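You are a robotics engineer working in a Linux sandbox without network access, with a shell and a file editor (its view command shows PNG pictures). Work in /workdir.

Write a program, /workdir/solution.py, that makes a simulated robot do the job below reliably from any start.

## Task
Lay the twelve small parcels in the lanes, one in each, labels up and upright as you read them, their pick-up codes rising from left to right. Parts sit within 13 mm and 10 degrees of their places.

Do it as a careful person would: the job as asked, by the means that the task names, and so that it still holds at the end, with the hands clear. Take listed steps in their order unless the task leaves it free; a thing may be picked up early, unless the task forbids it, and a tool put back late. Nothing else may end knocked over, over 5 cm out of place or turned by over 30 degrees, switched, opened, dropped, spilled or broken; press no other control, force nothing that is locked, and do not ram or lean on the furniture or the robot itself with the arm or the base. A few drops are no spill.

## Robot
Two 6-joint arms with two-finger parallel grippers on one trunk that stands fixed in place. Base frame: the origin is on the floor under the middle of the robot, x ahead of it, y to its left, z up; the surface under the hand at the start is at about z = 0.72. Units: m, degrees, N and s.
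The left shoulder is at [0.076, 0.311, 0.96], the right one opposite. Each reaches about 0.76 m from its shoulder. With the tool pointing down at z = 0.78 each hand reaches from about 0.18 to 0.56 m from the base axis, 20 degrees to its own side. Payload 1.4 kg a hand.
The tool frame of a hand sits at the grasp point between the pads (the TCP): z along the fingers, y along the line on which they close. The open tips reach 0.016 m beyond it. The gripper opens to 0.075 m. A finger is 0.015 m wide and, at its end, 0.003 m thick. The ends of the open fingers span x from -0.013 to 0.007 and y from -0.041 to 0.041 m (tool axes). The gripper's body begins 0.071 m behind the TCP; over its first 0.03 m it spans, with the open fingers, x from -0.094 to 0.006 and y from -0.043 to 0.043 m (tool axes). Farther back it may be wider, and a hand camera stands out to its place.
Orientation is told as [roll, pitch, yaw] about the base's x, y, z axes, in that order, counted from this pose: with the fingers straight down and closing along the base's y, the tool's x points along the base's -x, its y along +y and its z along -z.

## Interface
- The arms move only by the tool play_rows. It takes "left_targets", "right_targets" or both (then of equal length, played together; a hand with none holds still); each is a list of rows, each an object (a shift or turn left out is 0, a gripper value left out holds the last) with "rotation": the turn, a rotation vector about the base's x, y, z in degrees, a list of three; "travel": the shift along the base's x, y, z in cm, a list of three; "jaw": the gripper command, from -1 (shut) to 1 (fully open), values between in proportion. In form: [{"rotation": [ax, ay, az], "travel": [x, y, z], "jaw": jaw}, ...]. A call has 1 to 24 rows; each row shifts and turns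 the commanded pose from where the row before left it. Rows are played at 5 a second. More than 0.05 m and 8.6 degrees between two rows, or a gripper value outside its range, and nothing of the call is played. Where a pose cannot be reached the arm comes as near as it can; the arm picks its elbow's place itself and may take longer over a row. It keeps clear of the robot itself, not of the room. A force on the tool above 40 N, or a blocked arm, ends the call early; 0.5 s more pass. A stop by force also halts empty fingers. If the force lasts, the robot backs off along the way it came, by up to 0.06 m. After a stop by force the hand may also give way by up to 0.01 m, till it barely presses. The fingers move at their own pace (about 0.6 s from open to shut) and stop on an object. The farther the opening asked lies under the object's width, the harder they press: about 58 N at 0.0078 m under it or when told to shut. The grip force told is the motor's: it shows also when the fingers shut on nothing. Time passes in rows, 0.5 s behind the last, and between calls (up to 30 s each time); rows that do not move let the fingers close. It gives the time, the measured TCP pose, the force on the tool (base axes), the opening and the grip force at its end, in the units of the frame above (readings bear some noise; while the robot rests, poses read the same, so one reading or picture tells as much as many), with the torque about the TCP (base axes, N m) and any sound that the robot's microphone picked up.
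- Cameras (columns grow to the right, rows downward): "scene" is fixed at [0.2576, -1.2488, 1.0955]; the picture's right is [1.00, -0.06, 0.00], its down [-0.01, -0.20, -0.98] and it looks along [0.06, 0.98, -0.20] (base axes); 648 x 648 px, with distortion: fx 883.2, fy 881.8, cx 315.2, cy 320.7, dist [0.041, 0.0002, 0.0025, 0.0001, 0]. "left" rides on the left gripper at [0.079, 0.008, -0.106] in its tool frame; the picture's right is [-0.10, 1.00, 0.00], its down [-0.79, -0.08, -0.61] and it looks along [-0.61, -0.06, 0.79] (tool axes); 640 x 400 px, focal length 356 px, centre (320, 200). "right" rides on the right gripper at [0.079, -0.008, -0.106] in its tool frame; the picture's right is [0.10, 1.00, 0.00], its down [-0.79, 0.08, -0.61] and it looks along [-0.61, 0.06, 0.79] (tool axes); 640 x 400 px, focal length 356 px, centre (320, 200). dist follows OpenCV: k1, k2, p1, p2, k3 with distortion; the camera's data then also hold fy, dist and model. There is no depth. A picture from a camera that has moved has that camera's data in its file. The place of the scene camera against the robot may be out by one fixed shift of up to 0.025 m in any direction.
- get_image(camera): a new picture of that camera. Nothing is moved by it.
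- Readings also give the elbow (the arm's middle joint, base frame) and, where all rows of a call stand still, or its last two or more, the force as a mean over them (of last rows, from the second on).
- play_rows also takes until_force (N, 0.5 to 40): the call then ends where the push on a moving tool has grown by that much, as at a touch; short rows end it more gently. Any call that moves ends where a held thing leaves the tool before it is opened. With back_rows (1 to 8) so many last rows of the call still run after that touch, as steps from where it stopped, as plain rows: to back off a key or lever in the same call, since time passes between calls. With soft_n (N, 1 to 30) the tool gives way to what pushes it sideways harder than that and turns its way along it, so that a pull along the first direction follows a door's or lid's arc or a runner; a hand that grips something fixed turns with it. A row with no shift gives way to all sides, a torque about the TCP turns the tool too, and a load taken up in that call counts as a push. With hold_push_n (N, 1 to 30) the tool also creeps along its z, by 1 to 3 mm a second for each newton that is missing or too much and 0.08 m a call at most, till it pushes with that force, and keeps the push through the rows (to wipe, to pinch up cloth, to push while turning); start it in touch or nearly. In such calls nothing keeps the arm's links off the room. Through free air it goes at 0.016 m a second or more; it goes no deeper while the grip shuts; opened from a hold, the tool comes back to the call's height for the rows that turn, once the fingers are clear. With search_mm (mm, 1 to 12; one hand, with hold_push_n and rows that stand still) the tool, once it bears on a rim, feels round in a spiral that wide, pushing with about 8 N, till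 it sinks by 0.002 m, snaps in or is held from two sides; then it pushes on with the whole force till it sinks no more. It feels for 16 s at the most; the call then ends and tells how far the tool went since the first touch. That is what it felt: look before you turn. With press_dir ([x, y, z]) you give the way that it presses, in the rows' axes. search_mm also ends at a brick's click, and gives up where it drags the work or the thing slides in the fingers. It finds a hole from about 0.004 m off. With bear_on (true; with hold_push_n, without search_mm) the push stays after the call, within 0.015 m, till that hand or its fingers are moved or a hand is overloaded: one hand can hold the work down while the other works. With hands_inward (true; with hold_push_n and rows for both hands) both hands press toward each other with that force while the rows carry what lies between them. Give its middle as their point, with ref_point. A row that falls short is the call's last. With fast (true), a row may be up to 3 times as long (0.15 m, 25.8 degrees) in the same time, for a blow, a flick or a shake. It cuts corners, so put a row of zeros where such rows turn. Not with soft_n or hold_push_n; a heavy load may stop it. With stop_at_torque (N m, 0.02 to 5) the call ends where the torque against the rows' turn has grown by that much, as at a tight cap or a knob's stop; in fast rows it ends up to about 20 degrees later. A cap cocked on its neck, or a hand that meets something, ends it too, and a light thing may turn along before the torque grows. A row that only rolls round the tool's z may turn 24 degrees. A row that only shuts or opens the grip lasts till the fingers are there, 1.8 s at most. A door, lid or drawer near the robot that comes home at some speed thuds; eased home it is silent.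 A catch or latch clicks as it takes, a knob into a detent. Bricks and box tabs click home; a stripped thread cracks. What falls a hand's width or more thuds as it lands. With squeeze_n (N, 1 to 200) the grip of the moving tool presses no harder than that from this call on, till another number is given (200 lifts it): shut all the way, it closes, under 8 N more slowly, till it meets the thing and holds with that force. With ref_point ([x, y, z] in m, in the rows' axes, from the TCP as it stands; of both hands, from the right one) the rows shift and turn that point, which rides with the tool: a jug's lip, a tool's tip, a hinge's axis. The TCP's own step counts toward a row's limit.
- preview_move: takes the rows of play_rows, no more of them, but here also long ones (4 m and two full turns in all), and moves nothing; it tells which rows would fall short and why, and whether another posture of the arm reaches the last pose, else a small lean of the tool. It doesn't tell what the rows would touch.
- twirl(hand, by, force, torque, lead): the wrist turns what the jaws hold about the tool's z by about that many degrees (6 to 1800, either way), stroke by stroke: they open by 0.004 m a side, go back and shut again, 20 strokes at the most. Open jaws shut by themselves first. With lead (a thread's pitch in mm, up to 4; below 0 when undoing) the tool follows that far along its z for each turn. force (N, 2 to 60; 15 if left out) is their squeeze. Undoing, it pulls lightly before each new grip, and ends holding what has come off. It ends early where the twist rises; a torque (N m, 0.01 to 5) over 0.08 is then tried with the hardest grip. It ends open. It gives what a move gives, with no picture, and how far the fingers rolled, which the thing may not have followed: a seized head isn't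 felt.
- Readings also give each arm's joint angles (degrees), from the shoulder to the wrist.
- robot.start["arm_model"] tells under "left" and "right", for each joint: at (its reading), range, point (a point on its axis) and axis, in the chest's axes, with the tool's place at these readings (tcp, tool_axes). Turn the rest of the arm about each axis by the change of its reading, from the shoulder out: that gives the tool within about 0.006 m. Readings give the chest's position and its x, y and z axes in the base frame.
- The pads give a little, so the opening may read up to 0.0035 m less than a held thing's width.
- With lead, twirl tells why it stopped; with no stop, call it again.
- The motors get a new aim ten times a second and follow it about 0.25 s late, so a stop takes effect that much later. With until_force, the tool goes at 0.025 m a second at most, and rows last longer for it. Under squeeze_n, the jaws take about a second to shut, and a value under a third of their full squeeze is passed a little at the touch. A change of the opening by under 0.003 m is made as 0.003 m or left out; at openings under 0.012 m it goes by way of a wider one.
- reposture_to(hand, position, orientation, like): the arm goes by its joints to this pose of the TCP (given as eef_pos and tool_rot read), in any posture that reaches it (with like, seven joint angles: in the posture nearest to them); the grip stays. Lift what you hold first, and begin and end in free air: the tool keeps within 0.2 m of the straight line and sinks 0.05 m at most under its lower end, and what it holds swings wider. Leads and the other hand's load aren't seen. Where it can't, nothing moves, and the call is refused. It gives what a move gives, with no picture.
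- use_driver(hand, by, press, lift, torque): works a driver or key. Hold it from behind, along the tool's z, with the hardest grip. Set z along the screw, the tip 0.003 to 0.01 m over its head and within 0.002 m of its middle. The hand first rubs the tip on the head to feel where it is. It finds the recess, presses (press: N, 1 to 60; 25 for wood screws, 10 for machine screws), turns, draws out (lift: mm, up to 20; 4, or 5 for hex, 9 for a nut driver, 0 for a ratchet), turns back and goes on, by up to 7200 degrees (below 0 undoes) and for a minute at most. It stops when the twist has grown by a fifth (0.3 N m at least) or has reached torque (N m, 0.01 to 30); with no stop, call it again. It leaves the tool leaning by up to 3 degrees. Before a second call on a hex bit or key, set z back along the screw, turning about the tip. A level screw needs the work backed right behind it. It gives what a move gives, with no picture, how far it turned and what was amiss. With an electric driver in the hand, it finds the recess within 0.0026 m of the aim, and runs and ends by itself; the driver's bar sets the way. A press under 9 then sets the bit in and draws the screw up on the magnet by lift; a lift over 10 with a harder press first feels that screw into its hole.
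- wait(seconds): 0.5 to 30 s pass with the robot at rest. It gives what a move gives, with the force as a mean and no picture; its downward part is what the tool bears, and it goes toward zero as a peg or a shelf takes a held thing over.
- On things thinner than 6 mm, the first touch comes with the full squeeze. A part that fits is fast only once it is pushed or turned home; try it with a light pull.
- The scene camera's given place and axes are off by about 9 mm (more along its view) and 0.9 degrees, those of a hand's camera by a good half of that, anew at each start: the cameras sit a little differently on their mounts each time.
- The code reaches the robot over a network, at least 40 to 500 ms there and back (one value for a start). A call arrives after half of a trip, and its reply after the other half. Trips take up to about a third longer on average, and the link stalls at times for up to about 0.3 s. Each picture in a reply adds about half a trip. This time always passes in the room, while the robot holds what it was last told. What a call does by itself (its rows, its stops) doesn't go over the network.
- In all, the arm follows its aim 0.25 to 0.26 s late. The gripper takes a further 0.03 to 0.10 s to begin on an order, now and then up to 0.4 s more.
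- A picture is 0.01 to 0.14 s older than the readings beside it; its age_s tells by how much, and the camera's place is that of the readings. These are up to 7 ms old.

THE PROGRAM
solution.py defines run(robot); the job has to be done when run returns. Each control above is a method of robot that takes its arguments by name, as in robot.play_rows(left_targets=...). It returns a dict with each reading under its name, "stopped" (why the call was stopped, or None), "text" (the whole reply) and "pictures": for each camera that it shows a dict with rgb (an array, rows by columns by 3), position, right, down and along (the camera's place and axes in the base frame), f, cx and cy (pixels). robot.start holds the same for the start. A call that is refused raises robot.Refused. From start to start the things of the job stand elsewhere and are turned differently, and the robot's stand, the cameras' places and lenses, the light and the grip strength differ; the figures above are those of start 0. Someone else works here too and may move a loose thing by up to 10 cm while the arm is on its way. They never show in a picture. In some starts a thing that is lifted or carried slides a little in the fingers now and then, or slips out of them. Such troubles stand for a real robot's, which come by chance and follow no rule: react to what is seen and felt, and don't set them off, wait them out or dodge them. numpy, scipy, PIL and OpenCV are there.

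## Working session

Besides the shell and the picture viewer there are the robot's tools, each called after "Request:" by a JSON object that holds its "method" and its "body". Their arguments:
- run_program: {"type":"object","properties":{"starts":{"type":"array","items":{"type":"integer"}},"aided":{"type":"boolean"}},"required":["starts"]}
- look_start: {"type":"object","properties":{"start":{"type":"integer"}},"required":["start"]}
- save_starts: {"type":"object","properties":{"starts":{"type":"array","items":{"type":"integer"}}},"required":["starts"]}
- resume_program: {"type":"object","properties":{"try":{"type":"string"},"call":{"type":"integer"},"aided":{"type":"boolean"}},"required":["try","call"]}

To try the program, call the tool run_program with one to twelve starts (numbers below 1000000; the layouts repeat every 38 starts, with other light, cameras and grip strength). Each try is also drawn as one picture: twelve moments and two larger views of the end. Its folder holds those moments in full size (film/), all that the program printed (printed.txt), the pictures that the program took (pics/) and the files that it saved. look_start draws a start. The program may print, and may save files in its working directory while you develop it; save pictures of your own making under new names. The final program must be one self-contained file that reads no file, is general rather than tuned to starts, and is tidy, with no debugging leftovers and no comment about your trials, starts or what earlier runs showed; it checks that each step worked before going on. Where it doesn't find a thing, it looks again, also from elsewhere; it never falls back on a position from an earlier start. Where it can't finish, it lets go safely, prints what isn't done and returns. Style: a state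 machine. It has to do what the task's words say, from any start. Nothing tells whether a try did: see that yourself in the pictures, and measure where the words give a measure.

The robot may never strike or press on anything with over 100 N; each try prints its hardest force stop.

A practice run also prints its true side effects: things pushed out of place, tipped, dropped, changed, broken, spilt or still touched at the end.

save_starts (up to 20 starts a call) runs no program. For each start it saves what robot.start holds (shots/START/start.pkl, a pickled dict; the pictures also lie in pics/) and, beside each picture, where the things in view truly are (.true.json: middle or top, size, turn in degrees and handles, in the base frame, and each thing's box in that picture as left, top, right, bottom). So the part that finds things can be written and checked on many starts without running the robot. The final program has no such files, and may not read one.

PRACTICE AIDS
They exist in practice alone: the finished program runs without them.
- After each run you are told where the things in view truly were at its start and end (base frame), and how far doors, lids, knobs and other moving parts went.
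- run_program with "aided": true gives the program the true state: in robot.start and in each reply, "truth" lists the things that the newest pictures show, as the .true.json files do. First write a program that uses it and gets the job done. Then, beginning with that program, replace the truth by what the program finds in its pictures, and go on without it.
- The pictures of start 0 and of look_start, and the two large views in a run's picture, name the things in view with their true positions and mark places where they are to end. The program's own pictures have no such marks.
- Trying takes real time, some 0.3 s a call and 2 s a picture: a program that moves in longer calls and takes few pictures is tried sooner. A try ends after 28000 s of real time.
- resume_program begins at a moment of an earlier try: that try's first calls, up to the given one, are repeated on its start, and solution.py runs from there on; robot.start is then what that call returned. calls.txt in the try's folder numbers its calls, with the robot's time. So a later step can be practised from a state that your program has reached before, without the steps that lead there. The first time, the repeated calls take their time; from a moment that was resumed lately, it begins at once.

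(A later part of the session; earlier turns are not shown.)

View /workdir/tmp/a.png

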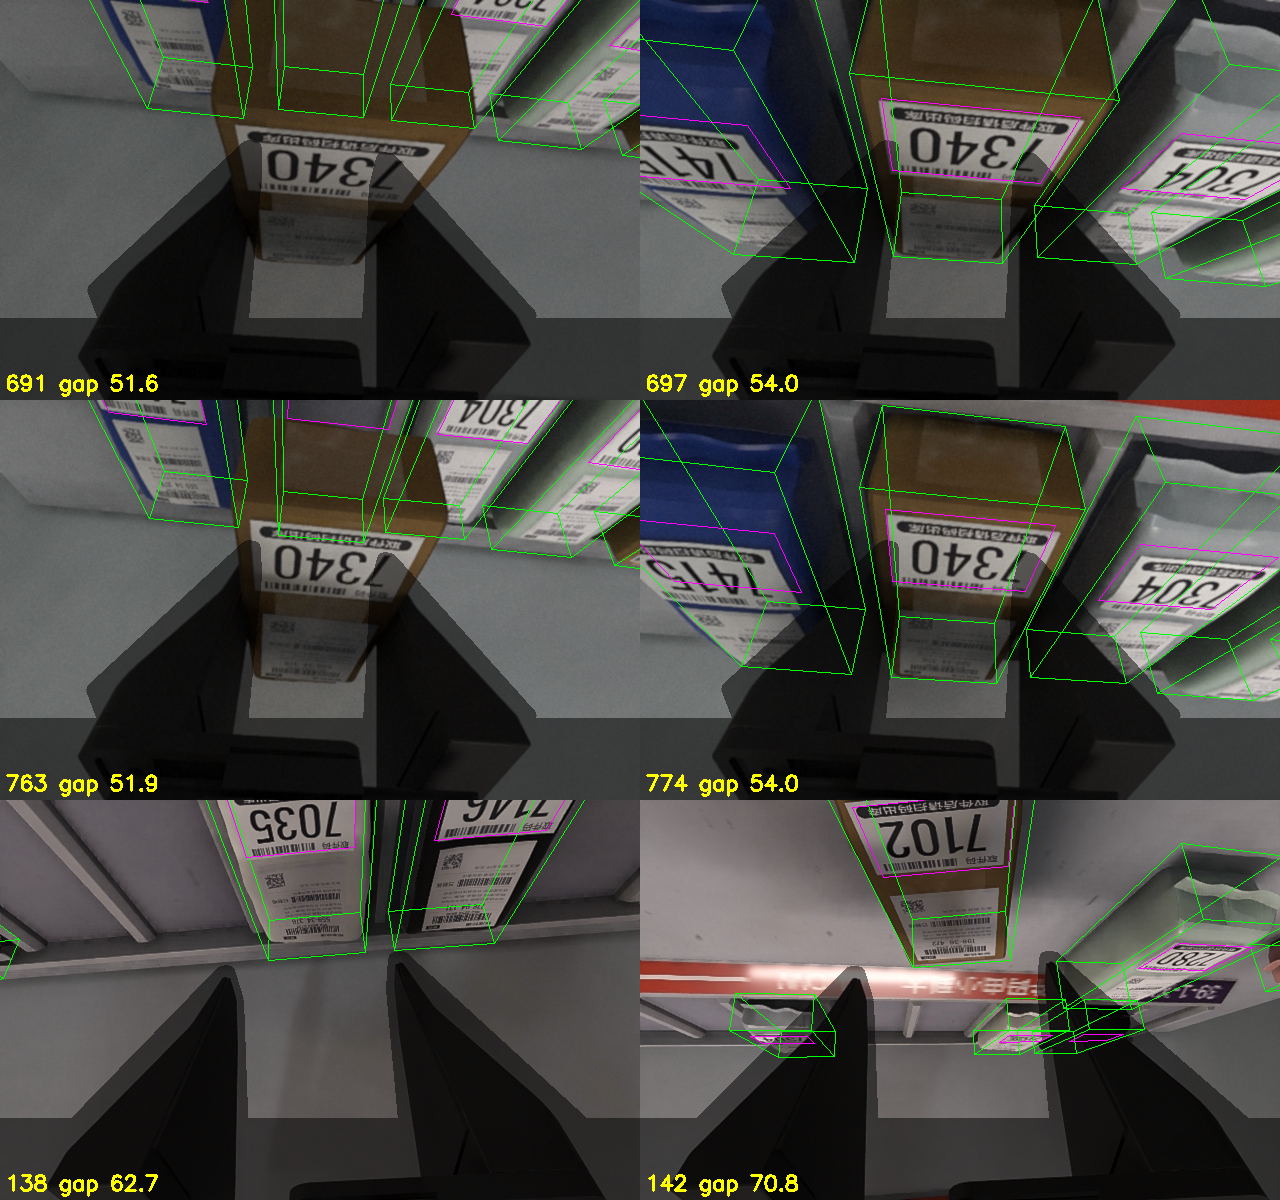

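```bash
cd /workdir && wc -l src/*.py dev/*.py && cat src/10_geometry.py src/20_calibration.py
```

```text
   141 src/10_geometry.py
   317 src/20_calibration.py
   248 src/30_labels.py
   153 src/35_parcels.py
    99 src/40_space.py
   115 src/45_arms.py
   134 src/50_planner.py
   392 src/60_job.py
    78 dev/base.py
     6 dev/build.py
    55 dev/collect.py
    34 dev/debug.py
    38 dev/errmodel.py
    28 dev/errmodel2.py
     7 dev/geom0.py
    25 dev/geom1.py
    27 dev/geom2.py
    24 dev/geom3.py
    43 dev/geom4.py
    20 dev/kin0.py
    66 dev/lib.py
    69 dev/sfm.py
     6 dev/show.py
    18 dev/t_cal.py
    22 dev/t_cover.py
    21 dev/t_cover2.py
    13 dev/t_cover3.py
    19 dev/t_dbg.py
    14 dev/t_find.py
     5 dev/t_fol.py
     5 dev/t_fol2.py
    16 dev/t_fol3.py
     8 dev/t_fol4.py
     8 dev/t_fol5.py
    13 dev/t_front.py
    36 dev/t_glyph.py
    23 dev/t_glyph2.py
    12 dev/t_lab.py
    28 dev/t_plan.py
    12 dev/t_spot.py
    16 dev/t_tip.py
    20 dev/t_tip2.py
     8 dev/t_x.py
    31 dev/truecam.py
  2473 total
import collections
import contextlib
import enum
import functools
import itertools
import math
from dataclasses import dataclass

import cv2
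import numpy as np
from scipy.spatial.transform import Rotation

# ----------------------------------------------------------------------------
# Geometry. Poses are 4 x 4 matrices; lengths are in metres, angles in degrees.
#
# Table frame:  origin on the table top under the middle of the rack, x away
#               from the robot, y to the left, z up.
# Hand frame:   at the grasp point; z up the fingers, y the closing line, the
#               camera on the -x side.
# Parcel frame: at its middle; z out of the labelled face, x to the head of
#               the writing.
# ----------------------------------------------------------------------------

SIDE = {"left": 1, "right": -1}
TABLE_HEIGHT = 0.72
TABLE_FRONT, TABLE_END, WALL = -0.2956, 0.549, 0.125

LANES = 12
LANE_PITCH = 0.072
LANE_FLOOR = 0.012
RACK_END = 0.438
RACK_FRONT, RACK_BACK = -0.094, 0.073
DIVIDER_TOP, DIVIDER_HALF = 0.020, 0.0036
SIGN_FOOT, SIGN_HEAD = (-0.0930, 0.0020), (-0.0730, 0.0170)  # x, z of the sloped strip
SIGN_RED = (-0.438, 0.307)                                   # y span of its red part


def shift(x=0.0, y=0.0, z=0.0):
    pose = np.eye(4)
    pose[:3, 3] = x, y, z
    return pose


def turn(axis, degrees):
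    i, j = {"x": (1, 2), "y": (2, 0), "z": (0, 1)}[axis]
    c, s = math.cos(math.radians(degrees)), math.sin(math.radians(degrees))
    pose = np.eye(4)
    pose[i, i], pose[i, j], pose[j, i], pose[j, j] = c, -s, s, c
    return pose


def nudge(six):
    """The pose of a shift and a rotation vector."""
    pose = shift(*six[:3])
    pose[:3, :3] = cv2.Rodrigues(np.radians(six[3:6]))[0]
    return pose


def inverse(pose):
    back = np.eye(4)
    back[:3, :3] = pose[:3, :3].T
    back[:3, 3] = -pose[:3, :3].T @ pose[:3, 3]
    return back


def apply(pose, points):
    """Points under one pose, or a list of points under each of many poses."""
    origin = pose[:3, 3] if pose.ndim == 2 else pose[..., None, :3, 3]
    return np.asarray(points) @ pose[..., :3, :3].swapaxes(-1, -2) + origin


def between(start, end):
    """The shift and the rotation vector from one pose to another, in their common frame."""
    twist = Rotation.from_matrix(end[:3, :3] @ start[:3, :3].T).as_rotvec(degrees=True)
    return np.r_[end[:3, 3] - start[:3, 3], twist]


def moved(pose, six):
    """The counterpart of `between`."""
    out = nudge(six) @ pose
    out[:3, 3] = pose[:3, 3] + six[:3]
    return out


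def apart(a, b):
    """The distance and the angle between two poses."""
    six = between(a, b)
    return np.linalg.norm(six[:3]), np.linalg.norm(six[3:])


def heading(pose):
    return math.degrees(math.atan2(pose[1, 0], pose[0, 0]))


def wrap(degrees):
    return (degrees + 180.0) % 360.0 - 180.0


def lane_y(lane):
    return ((LANES - 1) / 2 - lane) * LANE_PITCH


# ----------------------------------------------------------------------------
# Arm kinematics, in the frame of the arm's own shoulder
# ----------------------------------------------------------------------------

SHOULDER = {hand: shift(0.06, 0.3 * side, 0.96) for hand, side in SIDE.items()}
JOINT_LOW = np.array([-148.0, -88.0, 22.0, -88.0, -88.0, -118.0])
JOINT_HIGH = np.array([148.0, 118.0, 175.0, 88.0, 88.0, 118.0])
SHOULDER_OUT, UPPER_ARM, FOREARM, ELBOW_CRANK, WRIST = 0.02, 0.264, 0.245, 0.06, 0.074
WRIST_IN_HAND = np.array([0.044, 0.0, 0.1663])


def forward(q):
    return (turn("z", q[0]) @ shift(x=SHOULDER_OUT) @ turn("y", q[1]) @ shift(z=UPPER_ARM)
            @ turn("y", q[2] - 90) @ shift(FOREARM, 0, ELBOW_CRANK) @ turn("y", q[3] - 90)
            @ shift(z=-WRIST) @ turn("x", q[4]) @ turn("z", q[5]) @ shift(*-WRIST_IN_HAND))


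def joints_for(poses):
    """The joint angles for one pose of the hand or many; beyond its reach the arm is stretched."""
    x, y, z = np.moveaxis(poses[..., :3, :3] @ WRIST_IN_HAND + poses[..., :3, 3], -1, 0)
    swing = np.arctan2(y, x)
    cos, sin = np.cos(swing)[..., None], np.sin(swing)[..., None]
    ahead = cos * poses[..., 0, :3] + sin * poses[..., 1, :3]
    aside = cos * poses[..., 1, :3] - sin * poses[..., 0, :3]
    pitch = np.arctan2(ahead[..., 2], poses[..., 2, 2])
    out = np.hypot(x, y) - SHOULDER_OUT + WRIST * np.sin(pitch)
    up = z + WRIST * np.cos(pitch)
    forearm = math.hypot(FOREARM, ELBOW_CRANK)
    bend = np.arccos(np.clip((out ** 2 + up ** 2 - UPPER_ARM ** 2 - forearm ** 2)
                             / (2 * UPPER_ARM * forearm), -1, 1))
    lift = np.arctan2(out, up) - np.arctan2(forearm * np.sin(bend), UPPER_ARM + forearm * np.cos(bend))
    elbow = bend + math.atan2(ELBOW_CRANK, FOREARM)
    return np.degrees(np.stack([swing, lift, elbow, pitch + math.pi - lift - elbow,
                                np.arcsin(np.clip(-aside[..., 2], -1, 1)),
                                np.arctan2(aside[..., 0], aside[..., 1])], axis=-1))


def joint_room(q):
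    return np.minimum(q - JOINT_LOW, JOINT_HIGH - q).min(axis=-1)
# ----------------------------------------------------------------------------
# Pictures from the hand cameras
# ----------------------------------------------------------------------------

def camera_mount(side):
    along = np.array([0.609, -0.0598 * side, -0.7909])
    right = np.array([0.0975 * side, 0.9952, 0.0])
    mount = shift(-0.0798, 0.0078 * side, 0.1066)
    mount[:3, :3] = Rotation.from_matrix(np.c_[right, np.cross(along, right), along]).as_matrix()
    return mount


CAMERA_MOUNT = {hand: camera_mount(side) for hand, side in SIDE.items()}

# Corners of the left finger, y counted from its pad.
FINGER = np.array([[-0.007, 0.0, -0.016], [0.007, 0.0, -0.016], [-0.007, 0.003, -0.016],
                   [-0.007, 0.0, 0.070], [0.060, 0.0, 0.060], [0.094, 0.0, 0.070],
                   [-0.007, 0.028, 0.055], [0.060, 0.028, 0.060]])
FINGERTIP = np.array([-0.005, 0.0017, -0.016])
GRIPPER_ROW = 318  # below this row a picture shows the gripper's body


class View:
    """A picture and the true pose of the camera that took it."""

    def __init__(self, hand, picture, gap):
        self.hand, self.gap, self.rgb = hand, gap, picture["rgb"]
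        self.lens = np.array([[picture["f"], 0, picture["cx"] - 0.5],
                              [0, picture["f"], picture["cy"] - 0.5], [0, 0, 1]])
        told = shift(*picture["position"])
        told[:3, :3] = Rotation.from_matrix(
            np.c_[picture["right"], picture["down"], picture["along"]]).as_matrix()
        self.joints = joints_for(inverse(SHOULDER[hand]) @ told @ inverse(CAMERA_MOUNT[hand]))
        self.slack = np.zeros(6)
        self.pose = self.colour = self.grey = self.labels = None

    def place(self, calibration):
        self.pose = calibration.camera_pose(self)

    def hide_gripper(self, mount, margin, fingers=(1, -1)):
        """Prepares the colour and grey pictures, with NaN where the gripper is seen."""
        hidden = np.zeros(self.rgb.shape[:2], np.uint8)
        hidden[GRIPPER_ROW:] = 1
        for side in fingers:
            corners = (FINGER + [0, self.gap / 2, 0]) * [1, side, 1]
            outline = cv2.convexHull(self.pixels(corners, mount).astype(np.int32))
            cv2.fillConvexPoly(hidden, outline, 1)
            cv2.polylines(hidden, [outline], True, 1, 2 * margin)
        self.colour = self.rgb.astype(np.float32)
        self.colour[hidden > 0] = np.nan
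        self.grey = self.colour.mean(axis=2)

    @property
    def eye(self):
        return self.pose[:3, 3]

    def pixels(self, points, pose=None):
        """Where points are seen; with `pose`, points of the frame in which the camera has it."""
        local = apply(inverse(self.pose if pose is None else pose), points) @ self.lens.T
        return np.where(local[..., 2:] > 0.02, local[..., :2] / np.maximum(local[..., 2:], 0.02), -9)

    def rays(self, pixels):
        return np.c_[pixels, np.ones(len(pixels))] @ np.linalg.inv(self.lens).T @ self.pose[:3, :3].T

    def sample(self, image, points):
        """The values of one of this view's images at a two-dimensional array of points."""
        return cv2.remap(image, self.pixels(points).astype(np.float32), None, cv2.INTER_LINEAR,
                         borderValue=(np.nan,) * 3)

    def red(self):
        """1 where the red of the rack's strip is seen, 0 elsewhere, NaN on the gripper."""
        colour = cv2.GaussianBlur(self.colour, (3, 3), 0)
        share = (colour[..., 0] - colour[..., 1]) / (colour.sum(axis=2) + 20)
        return np.where(np.isnan(share), np.nan, share > 0.26).astype(np.float32)


# ----------------------------------------------------------------------------
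# Calibration: the rack's known edges tell where the arms truly are
# ----------------------------------------------------------------------------

class Calibration:
    """Maps between what the motors read and true poses in the table frame.

    Its values are the rack's x, y and turn before the robot and, for each arm,
    the shoulder's pose (6), five joint zeros, the sag of two wrist joints and
    the camera's seat on its mount (6).
    """

    ARM_GUESS = np.r_[np.zeros(4), -0.5, 0.0, 1.1, -0.5, np.zeros(3), -1.2, -0.8, np.zeros(6)]
    ARM_SPREAD = np.r_[[0.01] * 3, [1.5] * 3, 0.7, 0.7, 2.5, 2.5, 4.0, 0.5, 0.7,
                       0.004, 0.004, 0.006, [0.5] * 3]
    VIEW_SPREAD = np.r_[[0.0004] * 3, [0.08] * 3]

    def __init__(self, rack_x=0.0, rack_y=0.0):
        self.guess = np.r_[rack_x, rack_y, 0.0, self.ARM_GUESS, self.ARM_GUESS]
        self.spread = np.r_[0.05, 0.08, 3.0, self.ARM_SPREAD, self.ARM_SPREAD]
        self.adopt(self.guess.copy())

    def adopt(self, values):
        self.values = values
        self.arm = dict(zip(SIDE, values[3:].reshape(2, -1)))
        self.base = turn("z", -values[2]) @ shift(-values[0], -values[1], -TABLE_HEIGHT)
        self.shoulder = {hand: self.base @ SHOULDER[hand] @ nudge(self.arm[hand][:6]) for hand in SIDE}
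        self.from_table = {hand: inverse(pose) for hand, pose in self.shoulder.items()}

    def mount(self, hand):
        return moved(CAMERA_MOUNT[hand], self.arm[hand][13:])

    def joint_error(self, hand, q):
        arm, pitch = self.arm[hand], np.radians(q[..., 1:4].sum(axis=-1) - 180)
        error = np.zeros_like(q) + np.r_[0.0, arm[6:11]]
        error[..., 3] += arm[11] * np.sin(pitch)
        error[..., 4] += arm[12] * np.sin(np.radians(q[..., 4])) * np.cos(pitch)
        return error

    def hand_pose(self, hand, q):
        return self.shoulder[hand] @ forward(q + self.joint_error(hand, q))

    def camera_pose(self, view):
        return moved(self.hand_pose(view.hand, view.joints) @ self.mount(view.hand), view.slack)

    def joints(self, hand, pose):
        """The readings of the joints at which the hand truly has this pose."""
        q = joints_for(self.from_table[hand] @ pose)
        return q - self.joint_error(hand, q - self.joint_error(hand, q))

    def fit(self, views):
        """Fits all values to the views, from coarse to fine; tells whether they agree."""
        stages = [(strip_sides, 0.060, 12.0), (strip_sides, 0.020, 3.0), (strip_outline, 0.020, 3.0),
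                  (rack_edges, 0.016, 2.0), (rack_edges, 0.006, 1.0), (rack_edges, 0.003, 0.6)]
        tips = fingertips(views)
        for view in views:
            view.hide_gripper(self.mount(view.hand), 22)
            view.place(self)
        for finder, reach, scatter in stages:
            sightings = [finder(view, reach) for view in views]
            for softness in (6.0, 3.0, 1.5, 1.0, 1.0):
                misses = self.improve(views, sightings, tips, scatter * softness)
        return all(sum((abs(miss) < 1.0).sum() for view, miss in zip(views, misses)
                       if view.hand == hand) > 300 for hand in SIDE)

    def improve(self, views, sightings, tips, scatter):
        """One robust Gauss-Newton step; returns each view's misses in pixels."""
        count = len(self.values)
        spread = np.r_[self.spread, np.tile(self.VIEW_SPREAD, len(views))]
        offset = np.r_[self.values - self.guess, np.ravel([view.slack for view in views])]
        normal, gradient = np.eye(len(spread)), offset / spread
        slopes = self.slopes(lambda: [between(view.pose, self.camera_pose(view)) for view in views])
        misses = []
        for index, (view, (points, alongs, pixels)) in enumerate(zip(views, sightings)):
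            rays = view.rays(pixels)
            rays *= view.lens[0, 0] / np.linalg.norm(rays, axis=1, keepdims=True)
            planes = np.cross(points - view.eye, alongs)
            lengths = np.linalg.norm(planes, axis=1, keepdims=True)
            miss = (rays * planes / lengths).sum(axis=1)
            by_pose = np.c_[np.cross(rays, alongs), np.radians(np.cross(rays, planes))] / lengths
            slope = np.zeros((len(miss), len(spread)))
            slope[:, :count] = by_pose @ slopes[index]
            slope[:, count + 6 * index:count + 6 * index + 6] = by_pose * self.VIEW_SPREAD
            weight = 0.5 / scatter ** 2 / (1 + (miss / scatter) ** 2) ** 2
            normal += slope.T @ (slope * weight[:, None])
            gradient += slope.T @ (miss * weight)
            misses.append(miss)
        miss = self.tip_misses(tips)
        slope = self.slopes(lambda: self.tip_misses(tips) - miss)
        weight = 1 / (1 + (miss / scatter / 3) ** 2) ** 2
        normal[:count, :count] += slope.T @ (slope * weight[:, None])
        gradient[:count] += slope.T @ (miss * weight)
        step = -np.linalg.solve(normal, gradient) * spread
        self.adopt(self.values + step[:count])
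        for view, slack in zip(views, step[count:].reshape(-1, 6)):
            view.slack += slack
            view.place(self)
        return misses

    def slopes(self, change):
        """How a result changes when each value changes by its spread; values on the last axis."""
        values, columns = self.values, []
        for step in 1e-3 * np.diag(self.spread):
            self.adopt(values + step)
            columns.append(np.array(change()) / 1e-3)
        self.adopt(values)
        return np.stack(columns, axis=-1)

    def tip_misses(self, tips):
        return np.ravel([view.pixels(point, self.mount(view.hand)) - pixel
                         for view, point, pixel in tips])


def fingertips(views):
    """Finds the fingertips, which stay dark while the scene changes: (view, point, pixel) each."""
    tips = []
    for hand, wide in itertools.product(SIDE, (False, True)):
        alike = [view for view in views if view.hand == hand and (view.gap > 0.07) == wide]
        if len(alike) < 2:
            continue
        brightest = np.max([view.rgb[:220].mean(axis=2) for view in alike], axis=0)
        _, blobs = cv2.connectedComponents((brightest < 0.5 * np.median(brightest)).astype(np.uint8))
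        pixels = []
        for blob in np.flatnonzero(np.bincount(blobs[-1])[1:] > 15) + 1:
            rows, columns = np.nonzero(blobs == blob)
            pixels.append((columns[rows < rows[0] + 3].mean(), rows[0] - 0.5))
        if len(pixels) == 2:
            tips += [(alike[0], (FINGERTIP + [0, alike[0].gap / 2, 0]) * [1, side, 1], pixel)
                     for side, pixel in zip((-1, 1), sorted(pixels))]
    return tips


X_AXIS, Y_AXIS, Z_AXIS = np.eye(3)
SIGN_SLOPE = np.array([SIGN_HEAD[0] - SIGN_FOOT[0], 0, SIGN_HEAD[1] - SIGN_FOOT[1]])
SIGN_SLOPE /= np.linalg.norm(SIGN_SLOPE)
SCAN_STEP = 0.0005


def scan(view, image, points, along, across, reach):
    """Profiles of an image across an edge at the given points, and the offsets they cover."""
    offsets = np.arange(-round(reach / SCAN_STEP), round(reach / SCAN_STEP) + 1) * SCAN_STEP
    lines = points[:, None] + offsets[:, None] * across
    profiles = np.mean([view.sample(image, lines + aside * along)
                        for aside in (-0.002, -0.001, 0, 0.001, 0.002)], axis=0)
    return profiles, offsets


def sighting(view, points, along, across, offsets, found):
    """Points of an edge, its direction there and the pixels at which it was seen."""
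    seen = view.pixels(points + offsets[:, None] * across)
    return points[found], np.tile(along, (found.sum(), 1)), seen[found]


def together(parts):
    return tuple(np.concatenate(column) for column in zip(*parts))


def red_border(view, red, points, along, outward, reach, blank):
    """Where the red ends going outward, if a stretch without red is in view beyond."""
    profiles, offsets = scan(view, red, points, along, outward, reach + blank)
    last = profiles.shape[1] - 1 - np.argmax(profiles[:, ::-1] > 0.5, axis=1)
    beyond = last[:, None] + np.arange(1, round(blank / SCAN_STEP))
    padded = np.pad(profiles, ((0, 0), (0, beyond.shape[1] + 1)), constant_values=np.nan)
    found = ~np.isnan(np.take_along_axis(padded, beyond, axis=1)).any(axis=1)
    return sighting(view, points, along, outward, offsets[last], found)


def strip_line(x_z, ys):
    return np.c_[np.full(len(ys), x_z[0]), ys, np.full(len(ys), x_z[1])]


def strip_sides(view, reach):
    red, ys = view.red(), np.arange(SIGN_RED[0], SIGN_RED[1], 0.015)
    return together([
        red_border(view, red, strip_line(SIGN_FOOT, ys), Y_AXIS, -SIGN_SLOPE, reach, 0.006),
        red_border(view, red, strip_line(SIGN_HEAD, ys), Y_AXIS, SIGN_SLOPE, reach, 0.006)])


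def strip_outline(view, reach):
    red, parts = view.red(), [strip_sides(view, reach)]
    for y, outward in zip(SIGN_RED, (-Y_AXIS, Y_AXIS)):
        points = strip_line(SIGN_FOOT, [y]) + np.linspace(0.005, 0.020, 8)[:, None] * SIGN_SLOPE
        parts.append(red_border(view, red, points, SIGN_SLOPE, outward, 0.12, 0.035))
    return together(parts)


def brightness_edge(view, image, points, along, across, reach, half_width=None):
    """Finds a rise in brightness along `across`, or a bright bar of the given half width."""
    bar = round((half_width or 0) / SCAN_STEP)
    profiles, offsets = scan(view, image, points, along, across, reach + (bar + 5) * SCAN_STEP)
    level = np.log(profiles + 15)
    rise = sum(level[:, 4 + k:level.shape[1] - 4 + k] - level[:, 4 - k:level.shape[1] - 4 - k]
               for k in (1, 2, 3)) / 3
    if bar:
        up, down = np.maximum(rise[:, :-2 * bar], 0), np.maximum(-rise[:, 2 * bar:], 0)
        rise = np.sqrt(up * down)
    offsets = offsets[4 + bar:len(offsets) - 4 - bar]
    found = ~np.isnan(rise).any(axis=1)
    rise = np.nan_to_num(rise)
    peak = np.argmax(rise[:, 1:-1], axis=1) + 1
    before, top, after = (rise[np.arange(len(rise)), peak + k] for k in (-1, 0, 1))
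    found &= (top > 0.025) & (top > before) & (top > after)
    fine = (before - after) / np.minimum(2 * (before + after - 2 * top), -1e-6)
    return sighting(view, points, along, across, offsets[peak] + fine * SCAN_STEP, found)


def rack_edges(view, reach):
    green = np.ascontiguousarray(view.colour[..., 1])
    ys = np.arange(-RACK_END + 0.01, RACK_END, 0.015)
    bars = np.array([[x, lane_y(lane - 0.5), DIVIDER_TOP] for lane in range(LANES + 1)
                     for x in np.arange(-0.052, 0.05, 0.012)])
    bars = bars[abs(bars[:, 1] - view.eye[1]) < 0.8 * view.eye[2]]
    front = strip_line((TABLE_FRONT, 0), np.arange(-TABLE_END + 0.02, TABLE_END, 0.015))
    parts = [brightness_edge(view, green, front, Y_AXIS, X_AXIS, reach)]
    if len(bars):
        parts.append(brightness_edge(view, green, bars, X_AXIS, Y_AXIS, reach, DIVIDER_HALF))
    if reach > 0.004:
        return together(parts + [strip_outline(view, reach)])
    for x_z, outward in ((SIGN_FOOT, -SIGN_SLOPE), (SIGN_HEAD, SIGN_SLOPE)):
        parts.append(brightness_edge(view, green, strip_line(x_z, ys), Y_AXIS, outward, reach))
    return together(parts)


def locate_rack(views):
    """The rack's rough x and y before the robot from one view of each hand, or None."""
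    strips = {}
    for view in views:
        view.place(Calibration())
        view.hide_gripper(CAMERA_MOUNT[view.hand], 0)
        rays = view.rays(np.argwhere(view.red() > 0.5)[:, ::-1])
        rays = rays[rays[:, 2] < -0.3]
        points = view.eye + rays * ((SIGN_HEAD[1] / 2 - view.eye[2]) / rays[:, 2:])
        if len(points) < 300:
            return None
        nearest = np.percentile(points[:, 0], 10)
        strips[view.hand] = points[points[:, 0] < nearest + 0.09]
    x = np.mean([np.median(points[:, 0]) for points in strips.values()])
    ends = np.percentile(strips["left"][:, 1], 99.5) + np.percentile(strips["right"][:, 1], 0.5)
    return x - (SIGN_FOOT[0] + SIGN_HEAD[0]) / 2, (ends - sum(SIGN_RED)) / 2
```

```bash
cd /workdir && cat src/30_labels.py src/35_parcels.py
```

```text
# ----------------------------------------------------------------------------
# Code labels: a model of their print, and finding, reading and following them.
# A label's frame lies at its middle and is turned like its parcel's.
# ----------------------------------------------------------------------------

def arc(u, v, half_width, half_height, start, end):
    angles = np.radians(np.linspace(start, end, 16))
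    return list(zip(u + half_width * np.cos(angles), v + half_height * np.sin(angles)))


# For each digit its width and its pen strokes, in millimetres from its middle.
DIGITS = [
    (9.15, [arc(0.1, 3.9, 2.7, 2.8, 0, 180) + arc(0.1, -3.7, 2.7, 2.8, 180, 360) + [(2.8, 3.9)]]),
    (6.65, [[(-2.1, 5.4), (0.8, 6.7), (0.8, -6.5)]]),
    (8.65, [arc(0.2, 3.9, 2.7, 2.8, 185, -30) + [(-2.4, -5.8), (-2.4, -6.5), (3.0, -6.5)]]),
    (8.50, [arc(0.0, 3.8, 2.6, 2.9, 175, -100), arc(0.0, -3.0, 2.7, 3.6, 100, -175)]),
    (8.75, [[(1.5, -6.5), (1.5, 6.7), (1.0, 6.7), (-3.2, -2.4), (3.2, -2.4)]]),
    (8.60, [[(2.5, 6.7), (-2.0, 6.7), (-2.3, 0.2)], arc(0.1, -2.4, 2.8, 4.2, 140, -170)]),
    (8.85, [arc(0.3, 4.0, 2.7, 2.7, 10, 180) + arc(0.3, -2.8, 2.7, 3.8, 180, 540)]),
    (6.80, [[(-2.4, 6.7), (2.2, 6.7), (-0.9, -6.5)]]),
    (8.80, [arc(0.0, 3.7, 2.6, 3.0, 0, 360), arc(0.0, -3.0, 2.8, 3.6, 0, 360)]),
    (8.85, [arc(-0.2, -3.8, 2.7, 2.7, 190, 360) + arc(-0.2, 3.0, 2.7, 3.8, 0, 360)])]
CODE_LENGTH = 4
PEN = 1.55
FINE = 10           # drawing points to the millimetre
LABEL_SIZE = (42, 29)
DIGIT_ROWS = slice(6, 23)
PATCH_STEP = 0.0005


def plane_grid(columns, rows, step):
    """Points of the plane z = 0, laid out like a picture whose top is toward +x."""
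    across, down = np.meshgrid(np.arange(columns) - (columns - 1) / 2, np.arange(rows) - (rows - 1) / 2)
    return np.dstack([-down, -across, 0 * down]) * step


def drawn(points):
    return np.round((np.array(points) * [1, -1] + np.array(LABEL_SIZE) / 2) * FINE).astype(np.int32)


def draw_digit(sheet, digit, u):
    for stroke in DIGITS[digit][1]:
        cv2.polylines(sheet, [drawn(np.add(stroke, [u, 0]))], False, 0.0, round(PEN * FINE))


def digit_places(digits):
    widths = np.array([width for width, _ in DIGITS])[digits]
    return widths.cumsum(axis=-1) - widths / 2 - widths.sum(axis=-1, keepdims=True) / 2


def standard(patch):
    return (patch - patch.mean()) / (patch.std() + 1e-6)


def reduced(sheet, step, blur):
    size = tuple(round(side * 0.001 / step) for side in LABEL_SIZE)
    return cv2.resize(cv2.GaussianBlur(sheet, (0, 0), blur * FINE), size, interpolation=cv2.INTER_AREA)


@functools.cache
def label_print(code, step=PATCH_STEP):
    """The look of a label with these digits, or, for None, of any label."""
    sheet = np.ones((LABEL_SIZE[1] * FINE, LABEL_SIZE[0] * FINE), np.float32)
    cv2.rectangle(sheet, *drawn([(-19.2, 13.2), (-9.2, 10.0)]), 0.6, -1)
    cv2.rectangle(sheet, *drawn([(-6.5, 13.3), (18.9, 9.9)]), 0.45, -1)
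    cv2.line(sheet, *drawn([(-17.2, -11.2), (17.2, -11.2)]), 0.0, round(4.1 * FINE))
    cv2.rectangle(sheet, *drawn([(-16.0, -10.1), (16.0, -12.3)]), 0.5, -1)
    if code is None:
        cv2.rectangle(sheet, *drawn([(-15.5, 7.5), (15.5, -7.3)]), 0.6, -1)
    else:
        for digit, u in zip(code, digit_places(list(code))):
            draw_digit(sheet, digit, u)
    return standard(reduced(sheet, step, 0.8))


@functools.cache
def code_book():
    """All codes, and for each the ink of its digits at one point to the millimetre."""
    codes = np.array(list(itertools.product(range(10), repeat=CODE_LENGTH)))
    places = np.round(digit_places(codes) * 4).astype(int)
    ink = np.zeros((len(codes), DIGIT_ROWS.stop - DIGIT_ROWS.start, LABEL_SIZE[0]), np.float32)
    for digit, place in set(zip(codes.ravel(), places.ravel())):
        sheet = np.ones((LABEL_SIZE[1] * FINE, LABEL_SIZE[0] * FINE), np.float32)
        draw_digit(sheet, digit, place / 4)
        ink[((codes == digit) & (places == place)).any(axis=1)] += reduced(sheet, 0.001, 0.8)[DIGIT_ROWS]
    ink = ink[:, :, 2:-2].reshape(len(codes), -1)
    ink -= ink.mean(axis=1, keepdims=True)
    return codes, ink / np.linalg.norm(ink, axis=1, keepdims=True)


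LABEL_GRID = plane_grid(2 * LABEL_SIZE[0], 2 * LABEL_SIZE[1], PATCH_STEP)
LEAST_DETAIL = 1.7  # cosine of the slant over the distance, below which print is too coarse

# How far a label may be from a guess: lying, lying at a known height, or between the fingers.
LYING = np.array([0.005, 0.005, 0.008, 3.0, 3.0, 8.0])
RESTING = np.array([0.005, 0.005, 0.0005, 1.5, 1.5, 8.0])
HELD = np.array([0.008, 0.001, 0.005, 1.0, 8.0, 1.5])


def unshaded(patch, step):
    """A patch's brightness as a share of the paper's white nearby, which shadows do not change."""
    patch = cv2.GaussianBlur(patch, (0, 0), 0.0004 / step)
    paper = cv2.morphologyEx(patch, cv2.MORPH_CLOSE, np.ones([round(0.006 / step) | 1] * 2))
    return patch / (cv2.GaussianBlur(paper, (0, 0), 0.0015 / step) + 5)


def label_patch(view, pose, detail=LEAST_DETAIL):
    """The label's area as a view shows it, or None if it is not plainly in view."""
    eye = apply(inverse(pose), view.eye)
    if eye[2] < detail * (eye @ eye):
        return None
    patch = view.sample(view.grey, apply(pose, LABEL_GRID))
    return None if np.isnan(patch).any() else standard(unshaded(patch, PATCH_STEP))


def align_label(views, code, guess, spread=LYING, rounds=8):
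    """Fits a label's pose to the views; returns it and each view's likeness, up to 1."""
    model, points = label_print(code), LABEL_GRID.reshape(-1, 3)
    offset, likeness = np.zeros(6), np.zeros(len(views))
    for _ in range(rounds):
        pose = guess @ nudge(offset * spread)
        normal, gradient = np.eye(6), offset.copy()
        for index, view in enumerate(views):
            patch = label_patch(view, pose)
            likeness[index] = 0.0 if patch is None else (patch * model).mean()
            if likeness[index] <= 0:
                continue
            down, across = (slope.ravel() for slope in np.gradient(patch + model, 2 * PATCH_STEP))
            sight = points - apply(inverse(pose), view.eye)
            by_shift = np.c_[-down, -across, (down * sight[:, 0] + across * sight[:, 1]) / sight[:, 2]]
            slope = np.c_[by_shift, np.radians(np.cross(points, by_shift))] * spread
            weight = 0.02 * likeness[index] ** 2 / (1.05 - likeness[index])
            normal += weight * slope.T @ slope
            gradient += weight * slope.T @ (patch - model).ravel()
        offset -= np.linalg.solve(normal, gradient)
    return pose, likeness


def read_label(views, guess, spread=LYING):
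    """Reads a label; returns its code, its pose and the views' likenesses."""
    pose, _ = align_label(views, None, guess, spread, rounds=6)
    readings = {}
    for _ in range(2):
        patches = [patch for view in views if (patch := label_patch(view, pose)) is not None]
        if not patches:
            break
        digits = cv2.resize(np.mean(patches, axis=0), LABEL_SIZE, interpolation=cv2.INTER_AREA)
        codes, ink = code_book()
        for code in map(tuple, codes[np.argsort(-ink @ digits[DIGIT_ROWS, 2:-2].ravel())[:2]].tolist()):
            if code not in readings:
                readings[code] = code, *align_label(views, code, pose, spread, rounds=6)
        best = max(readings.values(), key=lambda reading: (reading[2] ** 4).sum())
        pose = best[1]
    return best if readings else (None, pose, np.zeros(len(views)))


def turned_matches(plan, model, least):
    """Peaks of a plan view's likeness with a model at any turn: (row, column, turn), best first."""
    model = standard(model[1 - model.shape[0] % 2:, 1 - model.shape[1] % 2:])
    size = int(math.hypot(*model.shape)) | 1
    padded = np.zeros((size, size, 2), np.float32)
    top, left = (size - model.shape[0]) // 2, (size - model.shape[1]) // 2
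    padded[top:top + model.shape[0], left:left + model.shape[1]] = np.dstack([model, 1 + 0 * model])
    known = np.nan_to_num(plan, nan=np.nanmedian(plan))
    scores = np.zeros((36, *plan.shape), np.float32)
    for index in range(18):
        spin = cv2.getRotationMatrix2D((size // 2, size // 2), 10.0 * index, 1)
        pattern, area = cv2.split(cv2.warpAffine(padded, spin, (size, size)))
        pattern = (pattern - area * pattern.sum() / area.sum()) / area.sum()
        mean, square = (cv2.filter2D(image, -1, area / area.sum()) for image in (known, known ** 2))
        contrast = np.sqrt(np.maximum(square - mean ** 2, 0) + (0.05 * mean) ** 2 + 1e-3)
        scores[index] = cv2.filter2D(known, -1, pattern) / contrast
        scores[index + 18] = cv2.filter2D(known, -1, pattern[::-1, ::-1]) / contrast
    around = np.array([cv2.dilate(score, np.ones((5, 5))) for score in scores])
    around = np.maximum(around, np.maximum(np.roll(around, 1, axis=0), np.roll(around, -1, axis=0)))
    turns, rows, columns = np.nonzero((scores == around) & (scores > least) & ~np.isnan(plan))
    return np.c_[rows, columns, 10 * turns][np.argsort(-scores[turns, rows, columns])]


RECOGNISED = 0.74
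DIGIT_GRID = plane_grid(*LABEL_SIZE, 0.001)[DIGIT_ROWS, 2:-2].reshape(-1, 3)
SEARCH_STEP = 0.0014


def spot_labels(view, plane, size):
    """The labels in one view within `size` round a plane's origin: (likeness, code, pose) each."""
    grid = plane_grid(round(size[1] / SEARCH_STEP), round(size[0] / SEARCH_STEP), SEARCH_STEP)
    plan = view.sample(cv2.GaussianBlur(view.grey, (0, 0), 0.6), apply(plane, grid))
    sight = apply(inverse(plane), view.eye) - grid
    plan[sight[..., 2] < LEAST_DETAIL * (sight ** 2).sum(axis=2)] = np.nan
    rows, columns = np.nonzero(~np.isnan(plan))
    if len(rows) < 2000:
        return []
    window = np.s_[rows.min():rows.max(), columns.min():columns.max()]
    matches = turned_matches(cv2.GaussianBlur(plan[window], (0, 0), 0.6),
                             label_print(None, SEARCH_STEP)[1:-1, 1:-1], 0.4)
    guesses = [plane @ shift(*grid[window][row, column]) @ turn("z", angle) @ shift(y=aside)
               for row, column, angle in matches[:400] for aside in (-0.001, 0.001)]
    if not guesses:
        return []
    digits = view.sample(view.grey, np.array([apply(guess, DIGIT_GRID) for guess in guesses]))
    digits = np.nan_to_num([standard(row) for row in digits]) / math.sqrt(len(DIGIT_GRID))
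    promise = (digits @ code_book()[1].T).max(axis=1)
    found = []
    for index in np.argsort(-promise)[:16]:
        if promise[index] > 0.5 and all(apart(guesses[index], pose)[0] > 0.03 for *_, pose in found):
            code, pose, likeness = read_label([view], guesses[index])
            if likeness[0] > RECOGNISED:
                found.append((likeness[0], code, pose))
    return found


def fuse_label(views, first, code, pose):
    """Settles a label seen in one view with all others; returns code, pose and the agreeing views."""
    sight = (pose[:3, 3] - first.eye) / (pose[2, 3] - first.eye[2])
    others = [view for view in views if view is not first and label_patch(view, pose) is not None]
    depths = [shift(*sight * rise) @ pose for rise in np.arange(-0.012, 0.0125, 0.0015)]
    best = max(depths, key=lambda guess: (align_label(others, code, guess, rounds=1)[1] ** 3).sum())
    best, likeness = align_label([first] + others, code, best)
    agreeing = [view for view, like in zip([first] + others, likeness) if like > 0.6]
    if len(agreeing) < 2:
        return code, pose, [first]
    return *read_label(agreeing, best)[:2], agreeing


def follow_label(view, code, guess, spread):
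    """Looks for a known label near a guess; returns its pose, or None."""
    grid = plane_grid(81, 71, 0.001)
    plan = unshaded(np.nan_to_num(view.sample(view.grey, apply(guess, grid))), 0.001)
    for row, column, angle in turned_matches(plan, label_print(code, 0.001), 0.4)[:3]:
        start = guess @ shift(*grid[row, column]) @ turn("z", angle)
        pose, likeness = align_label([view], code, start, spread)
        if likeness[0] > RECOGNISED:
            return pose
    return None


def held_label(view, code, guess):
    """Looks for the label of a held parcel, which may have slid or tipped between the pads."""
    grid, matches = plane_grid(LABEL_SIZE[0] + 4, LABEL_SIZE[1] + 70, 0.001), []
    for tilt, rise in itertools.product(range(-28, 29, 4), np.arange(-0.018, 0.019, 0.003)):
        plane = guess @ shift(z=rise) @ turn("y", tilt)
        strip = unshaded(np.nan_to_num(view.sample(view.grey, apply(plane, grid))), 0.001)
        scores = cv2.matchTemplate(strip, label_print(code, 0.001), cv2.TM_CCOEFF_NORMED)
        _, score, _, (column, row) = cv2.minMaxLoc(scores)
        matches.append((score, plane @ shift(0.001 * (35 - row), 0.001 * (2 - column))))
    pose, likeness = align_label([view], code, max(matches, key=lambda match: match[0])[1], HELD)
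    return pose if likeness[0] > RECOGNISED else None
# ----------------------------------------------------------------------------
# Parcels
# ----------------------------------------------------------------------------

MAILER_SIZE = (0.124, 0.056)   # length and width of the largest
CARTON_SIZE = (0.116, 0.052, 0.036)
MAILER_LABEL = 0.0265          # from a mailer's middle to its code label
CARTON_LABEL = 0.0205          # from a carton's foot to its code label
ROUNDING = 0.0014              # how far a carton's round edges lie inside its box's outline
CORNERS = np.array(list(itertools.product((-0.5, 0.5), repeat=3)))


def floor_at(x, y):
    return LANE_FLOOR if -0.066 < x < 0.066 and abs(y) < RACK_END else 0.0


@dataclass(eq=False)
class Parcel:
    pose: np.ndarray
    size: np.ndarray
    carton: bool
    code: tuple = None
    sightings: int = 0

    @property
    def face_up(self):
        return self.pose[2, 2] > 0

    @property
    def label(self):
        """The label's pose on the parcel."""
        back = self.size[0] / 2 - CARTON_LABEL if self.carton else MAILER_LABEL
        return shift(-back, 0, self.size[2] / 2)

    @property
    def seat(self):
        return self.pose @ turn("x", 0 if self.face_up else 180) @ shift(z=-self.size[2] / 2)

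    def covers(self, points, margin):
        return (abs(apply(inverse(self.pose), points))[..., :2] < self.size[:2] / 2 + margin).all(axis=-1)


def brown(view):
    """1 where a view shows brown card, 0 elsewhere, NaN on the gripper."""
    level = np.log(cv2.GaussianBlur(view.colour, (3, 3), 0) + 4)
    warm, yellow = level[..., 0] - level[..., 1], level[..., 1] - level[..., 2]
    warm, yellow = warm - np.nanmedian(warm), yellow - np.nanmedian(yellow)
    card = (yellow > 0.25) & (warm > 0.1) & (warm < 0.15 + yellow)
    return np.where(np.isnan(warm), np.nan, card).astype(np.float32)


def outline_edges(view, pose, size):
    """The edges of a box that form its outline in a view: middle in box units, axis, way out."""
    eye = apply(inverse(pose), view.eye)
    for axis, first, second in ((0, 1, 2), (1, 2, 0), (2, 0, 1)):
        for signs in itertools.product((-1, 1), repeat=2):
            facing = [sign * eye[k] > size[k] / 2 for sign, k in zip(signs, (first, second))]
            if facing[0] != facing[1]:
                middle = np.zeros(3)
                middle[[first, second]] = np.array(signs) / 2
                outward = np.cross(np.eye(3)[axis], eye - middle * size)
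                yield middle, axis, outward / np.linalg.norm(outward) * np.sign(outward @ middle)


def fit_box(masks, pose, size, size_spread):
    """Fits a lying box to its silhouettes {view: mask}; returns pose, size and the share that fits."""
    guess, spread = np.r_[pose[:2, 3], 0.0, size], np.r_[0.02, 0.02, 20.0, [size_spread] * 3]
    floor, lie, values = pose[2, 3] - size[2] / 2, shift(*-pose[:3, 3]) @ pose, guess.copy()
    for reach in (0.014, 0.010, 0.007, 0.005, 0.004, 0.004):
        size = values[3:]
        pose = shift(*values[:2], floor + size[2] / 2) @ turn("z", values[2]) @ lie
        slopes, misses, tried = [np.zeros((0, 6))], [[]], 0
        for view, mask in masks.items():
            for middle, axis, outward in outline_edges(view, pose, size):
                count = round(size[axis] / 0.006)
                units = middle + np.linspace(-0.4, 0.4, count)[:, None] * np.eye(3)[axis]
                points, way = apply(pose, units * size), pose[:3, :3] @ outward
                profiles, offsets = scan(view, mask, points, pose[:3, axis], way, reach + 0.002)
                drops = profiles[:, :-8] - profiles[:, 8:]
                seen = ~np.isnan(drops).any(axis=1)
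                found = seen & (np.nan_to_num(drops).max(axis=1) > 0.6)
                weights = np.maximum(drops[found], 0) ** 4
                misses.append(weights @ offsets[4:-4] / weights.sum(axis=1) + ROUNDING)
                swing = np.radians(np.cross(points - pose[:3, 3], way)[:, 2])
                slopes.append(np.c_[np.tile(way[:2], (count, 1)), swing,
                                    units * outward + [0, 0, way[2] / 2]][found] * spread)
                tried += seen.sum()
        slope, miss = np.concatenate(slopes), np.concatenate(misses)
        step = np.zeros(6)
        for scatter in (reach, reach / 2, reach / 4):
            weight = 1 / (scatter * (1 + ((miss - slope @ step) / scatter) ** 2)) ** 2 / 4
            step = np.linalg.solve(np.eye(6) + slope.T @ (slope * weight[:, None]),
                                   slope.T @ (miss * weight) - (values - guess) / spread)
        values = values + step * spread
    return pose, size, (abs(miss) < 0.002).sum() / max(tried, 25)


VOTE_STEP = 0.004
VOTE_GRID = plane_grid(290, 120, VOTE_STEP) + [-0.088, 0, 0.022]


def spot_cartons(masks, known):
    """The cartons in the masks {view: brown} that are none of the known parcels."""
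    votes = np.array([view.sample(mask, VOTE_GRID) for view, mask in masks.items()])
    plan = np.nansum(votes, axis=0) / np.maximum((~np.isnan(votes)).sum(axis=0), 1)
    plan[(VOTE_GRID[..., 0] < TABLE_FRONT) | (abs(VOTE_GRID[..., 1]) > TABLE_END)] = 0
    for parcel in known:
        plan[parcel.covers(VOTE_GRID, 0.008)] = 0
    model = np.pad(np.ones([round(side / VOTE_STEP) for side in CARTON_SIZE[:2]]), 3)
    cartons = []
    for row, column, angle in turned_matches(plan.astype(np.float32), model, 0.45):
        x, y, _ = VOTE_GRID[row, column]
        if any(parcel.covers([x, y, 0.02], 0.015) for parcel in known + cartons):
            continue
        guess = shift(x, y, floor_at(x, y) + CARTON_SIZE[2] / 2) @ turn("z", angle) @ turn("x", 180)
        pose, size, share = fit_box(masks, guess, np.array(CARTON_SIZE), 0.006)
        if share > 0.4 and size[0] > 0.1:
            cartons.append(Parcel(pose, size, carton=True))
    return cartons


def levelled(label):
    """Takes out of a label's pose what slant the wrapping alone can give it."""
    if label[2, 2] < math.cos(math.radians(6)):
        return label
    return shift(*label[:3, 3]) @ turn("z", heading(label))


def labelled_parcel(masks, code, label):
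    """The parcel that carries a label; masks holds the brown of the views that show it."""
    label = levelled(label)
    beside = apply(label, plane_grid(30, 4, 0.001) + [0.0215, 0, 0])
    carton = np.nanmean([view.sample(mask, beside) for view, mask in masks.items()]) > 0.4
    middle = apply(label, [0.03, 0, 0])
    size = np.r_[CARTON_SIZE[:2] if carton else MAILER_SIZE, middle[2] - floor_at(*middle[:2])]
    parcel = Parcel(label, size, carton, code)
    parcel.pose = label @ inverse(parcel.label)
    return parcel


def find_parcels(views):
    masks = {view: brown(view) for view in views}
    for view in views:
        if view.labels is None:
            view.labels = spot_labels(view, shift(-0.088, 0, 0.041), (0.44, 1.14))
    sightings = [(*sighting, view) for view in views for sighting in view.labels]
    parcels = []
    for _, code, pose, view in sorted(sightings, key=lambda sighting: -sighting[0]):
        if not any(parcel.covers(pose[:3, 3], 0.0) for parcel in parcels):
            code, pose, agreeing = fuse_label(views, view, code, pose)
            parcels.append(labelled_parcel({view: masks[view] for view in agreeing}, code, pose))
            parcels[-1].sightings = len(agreeing)
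    return parcels + spot_cartons(masks, parcels)
```

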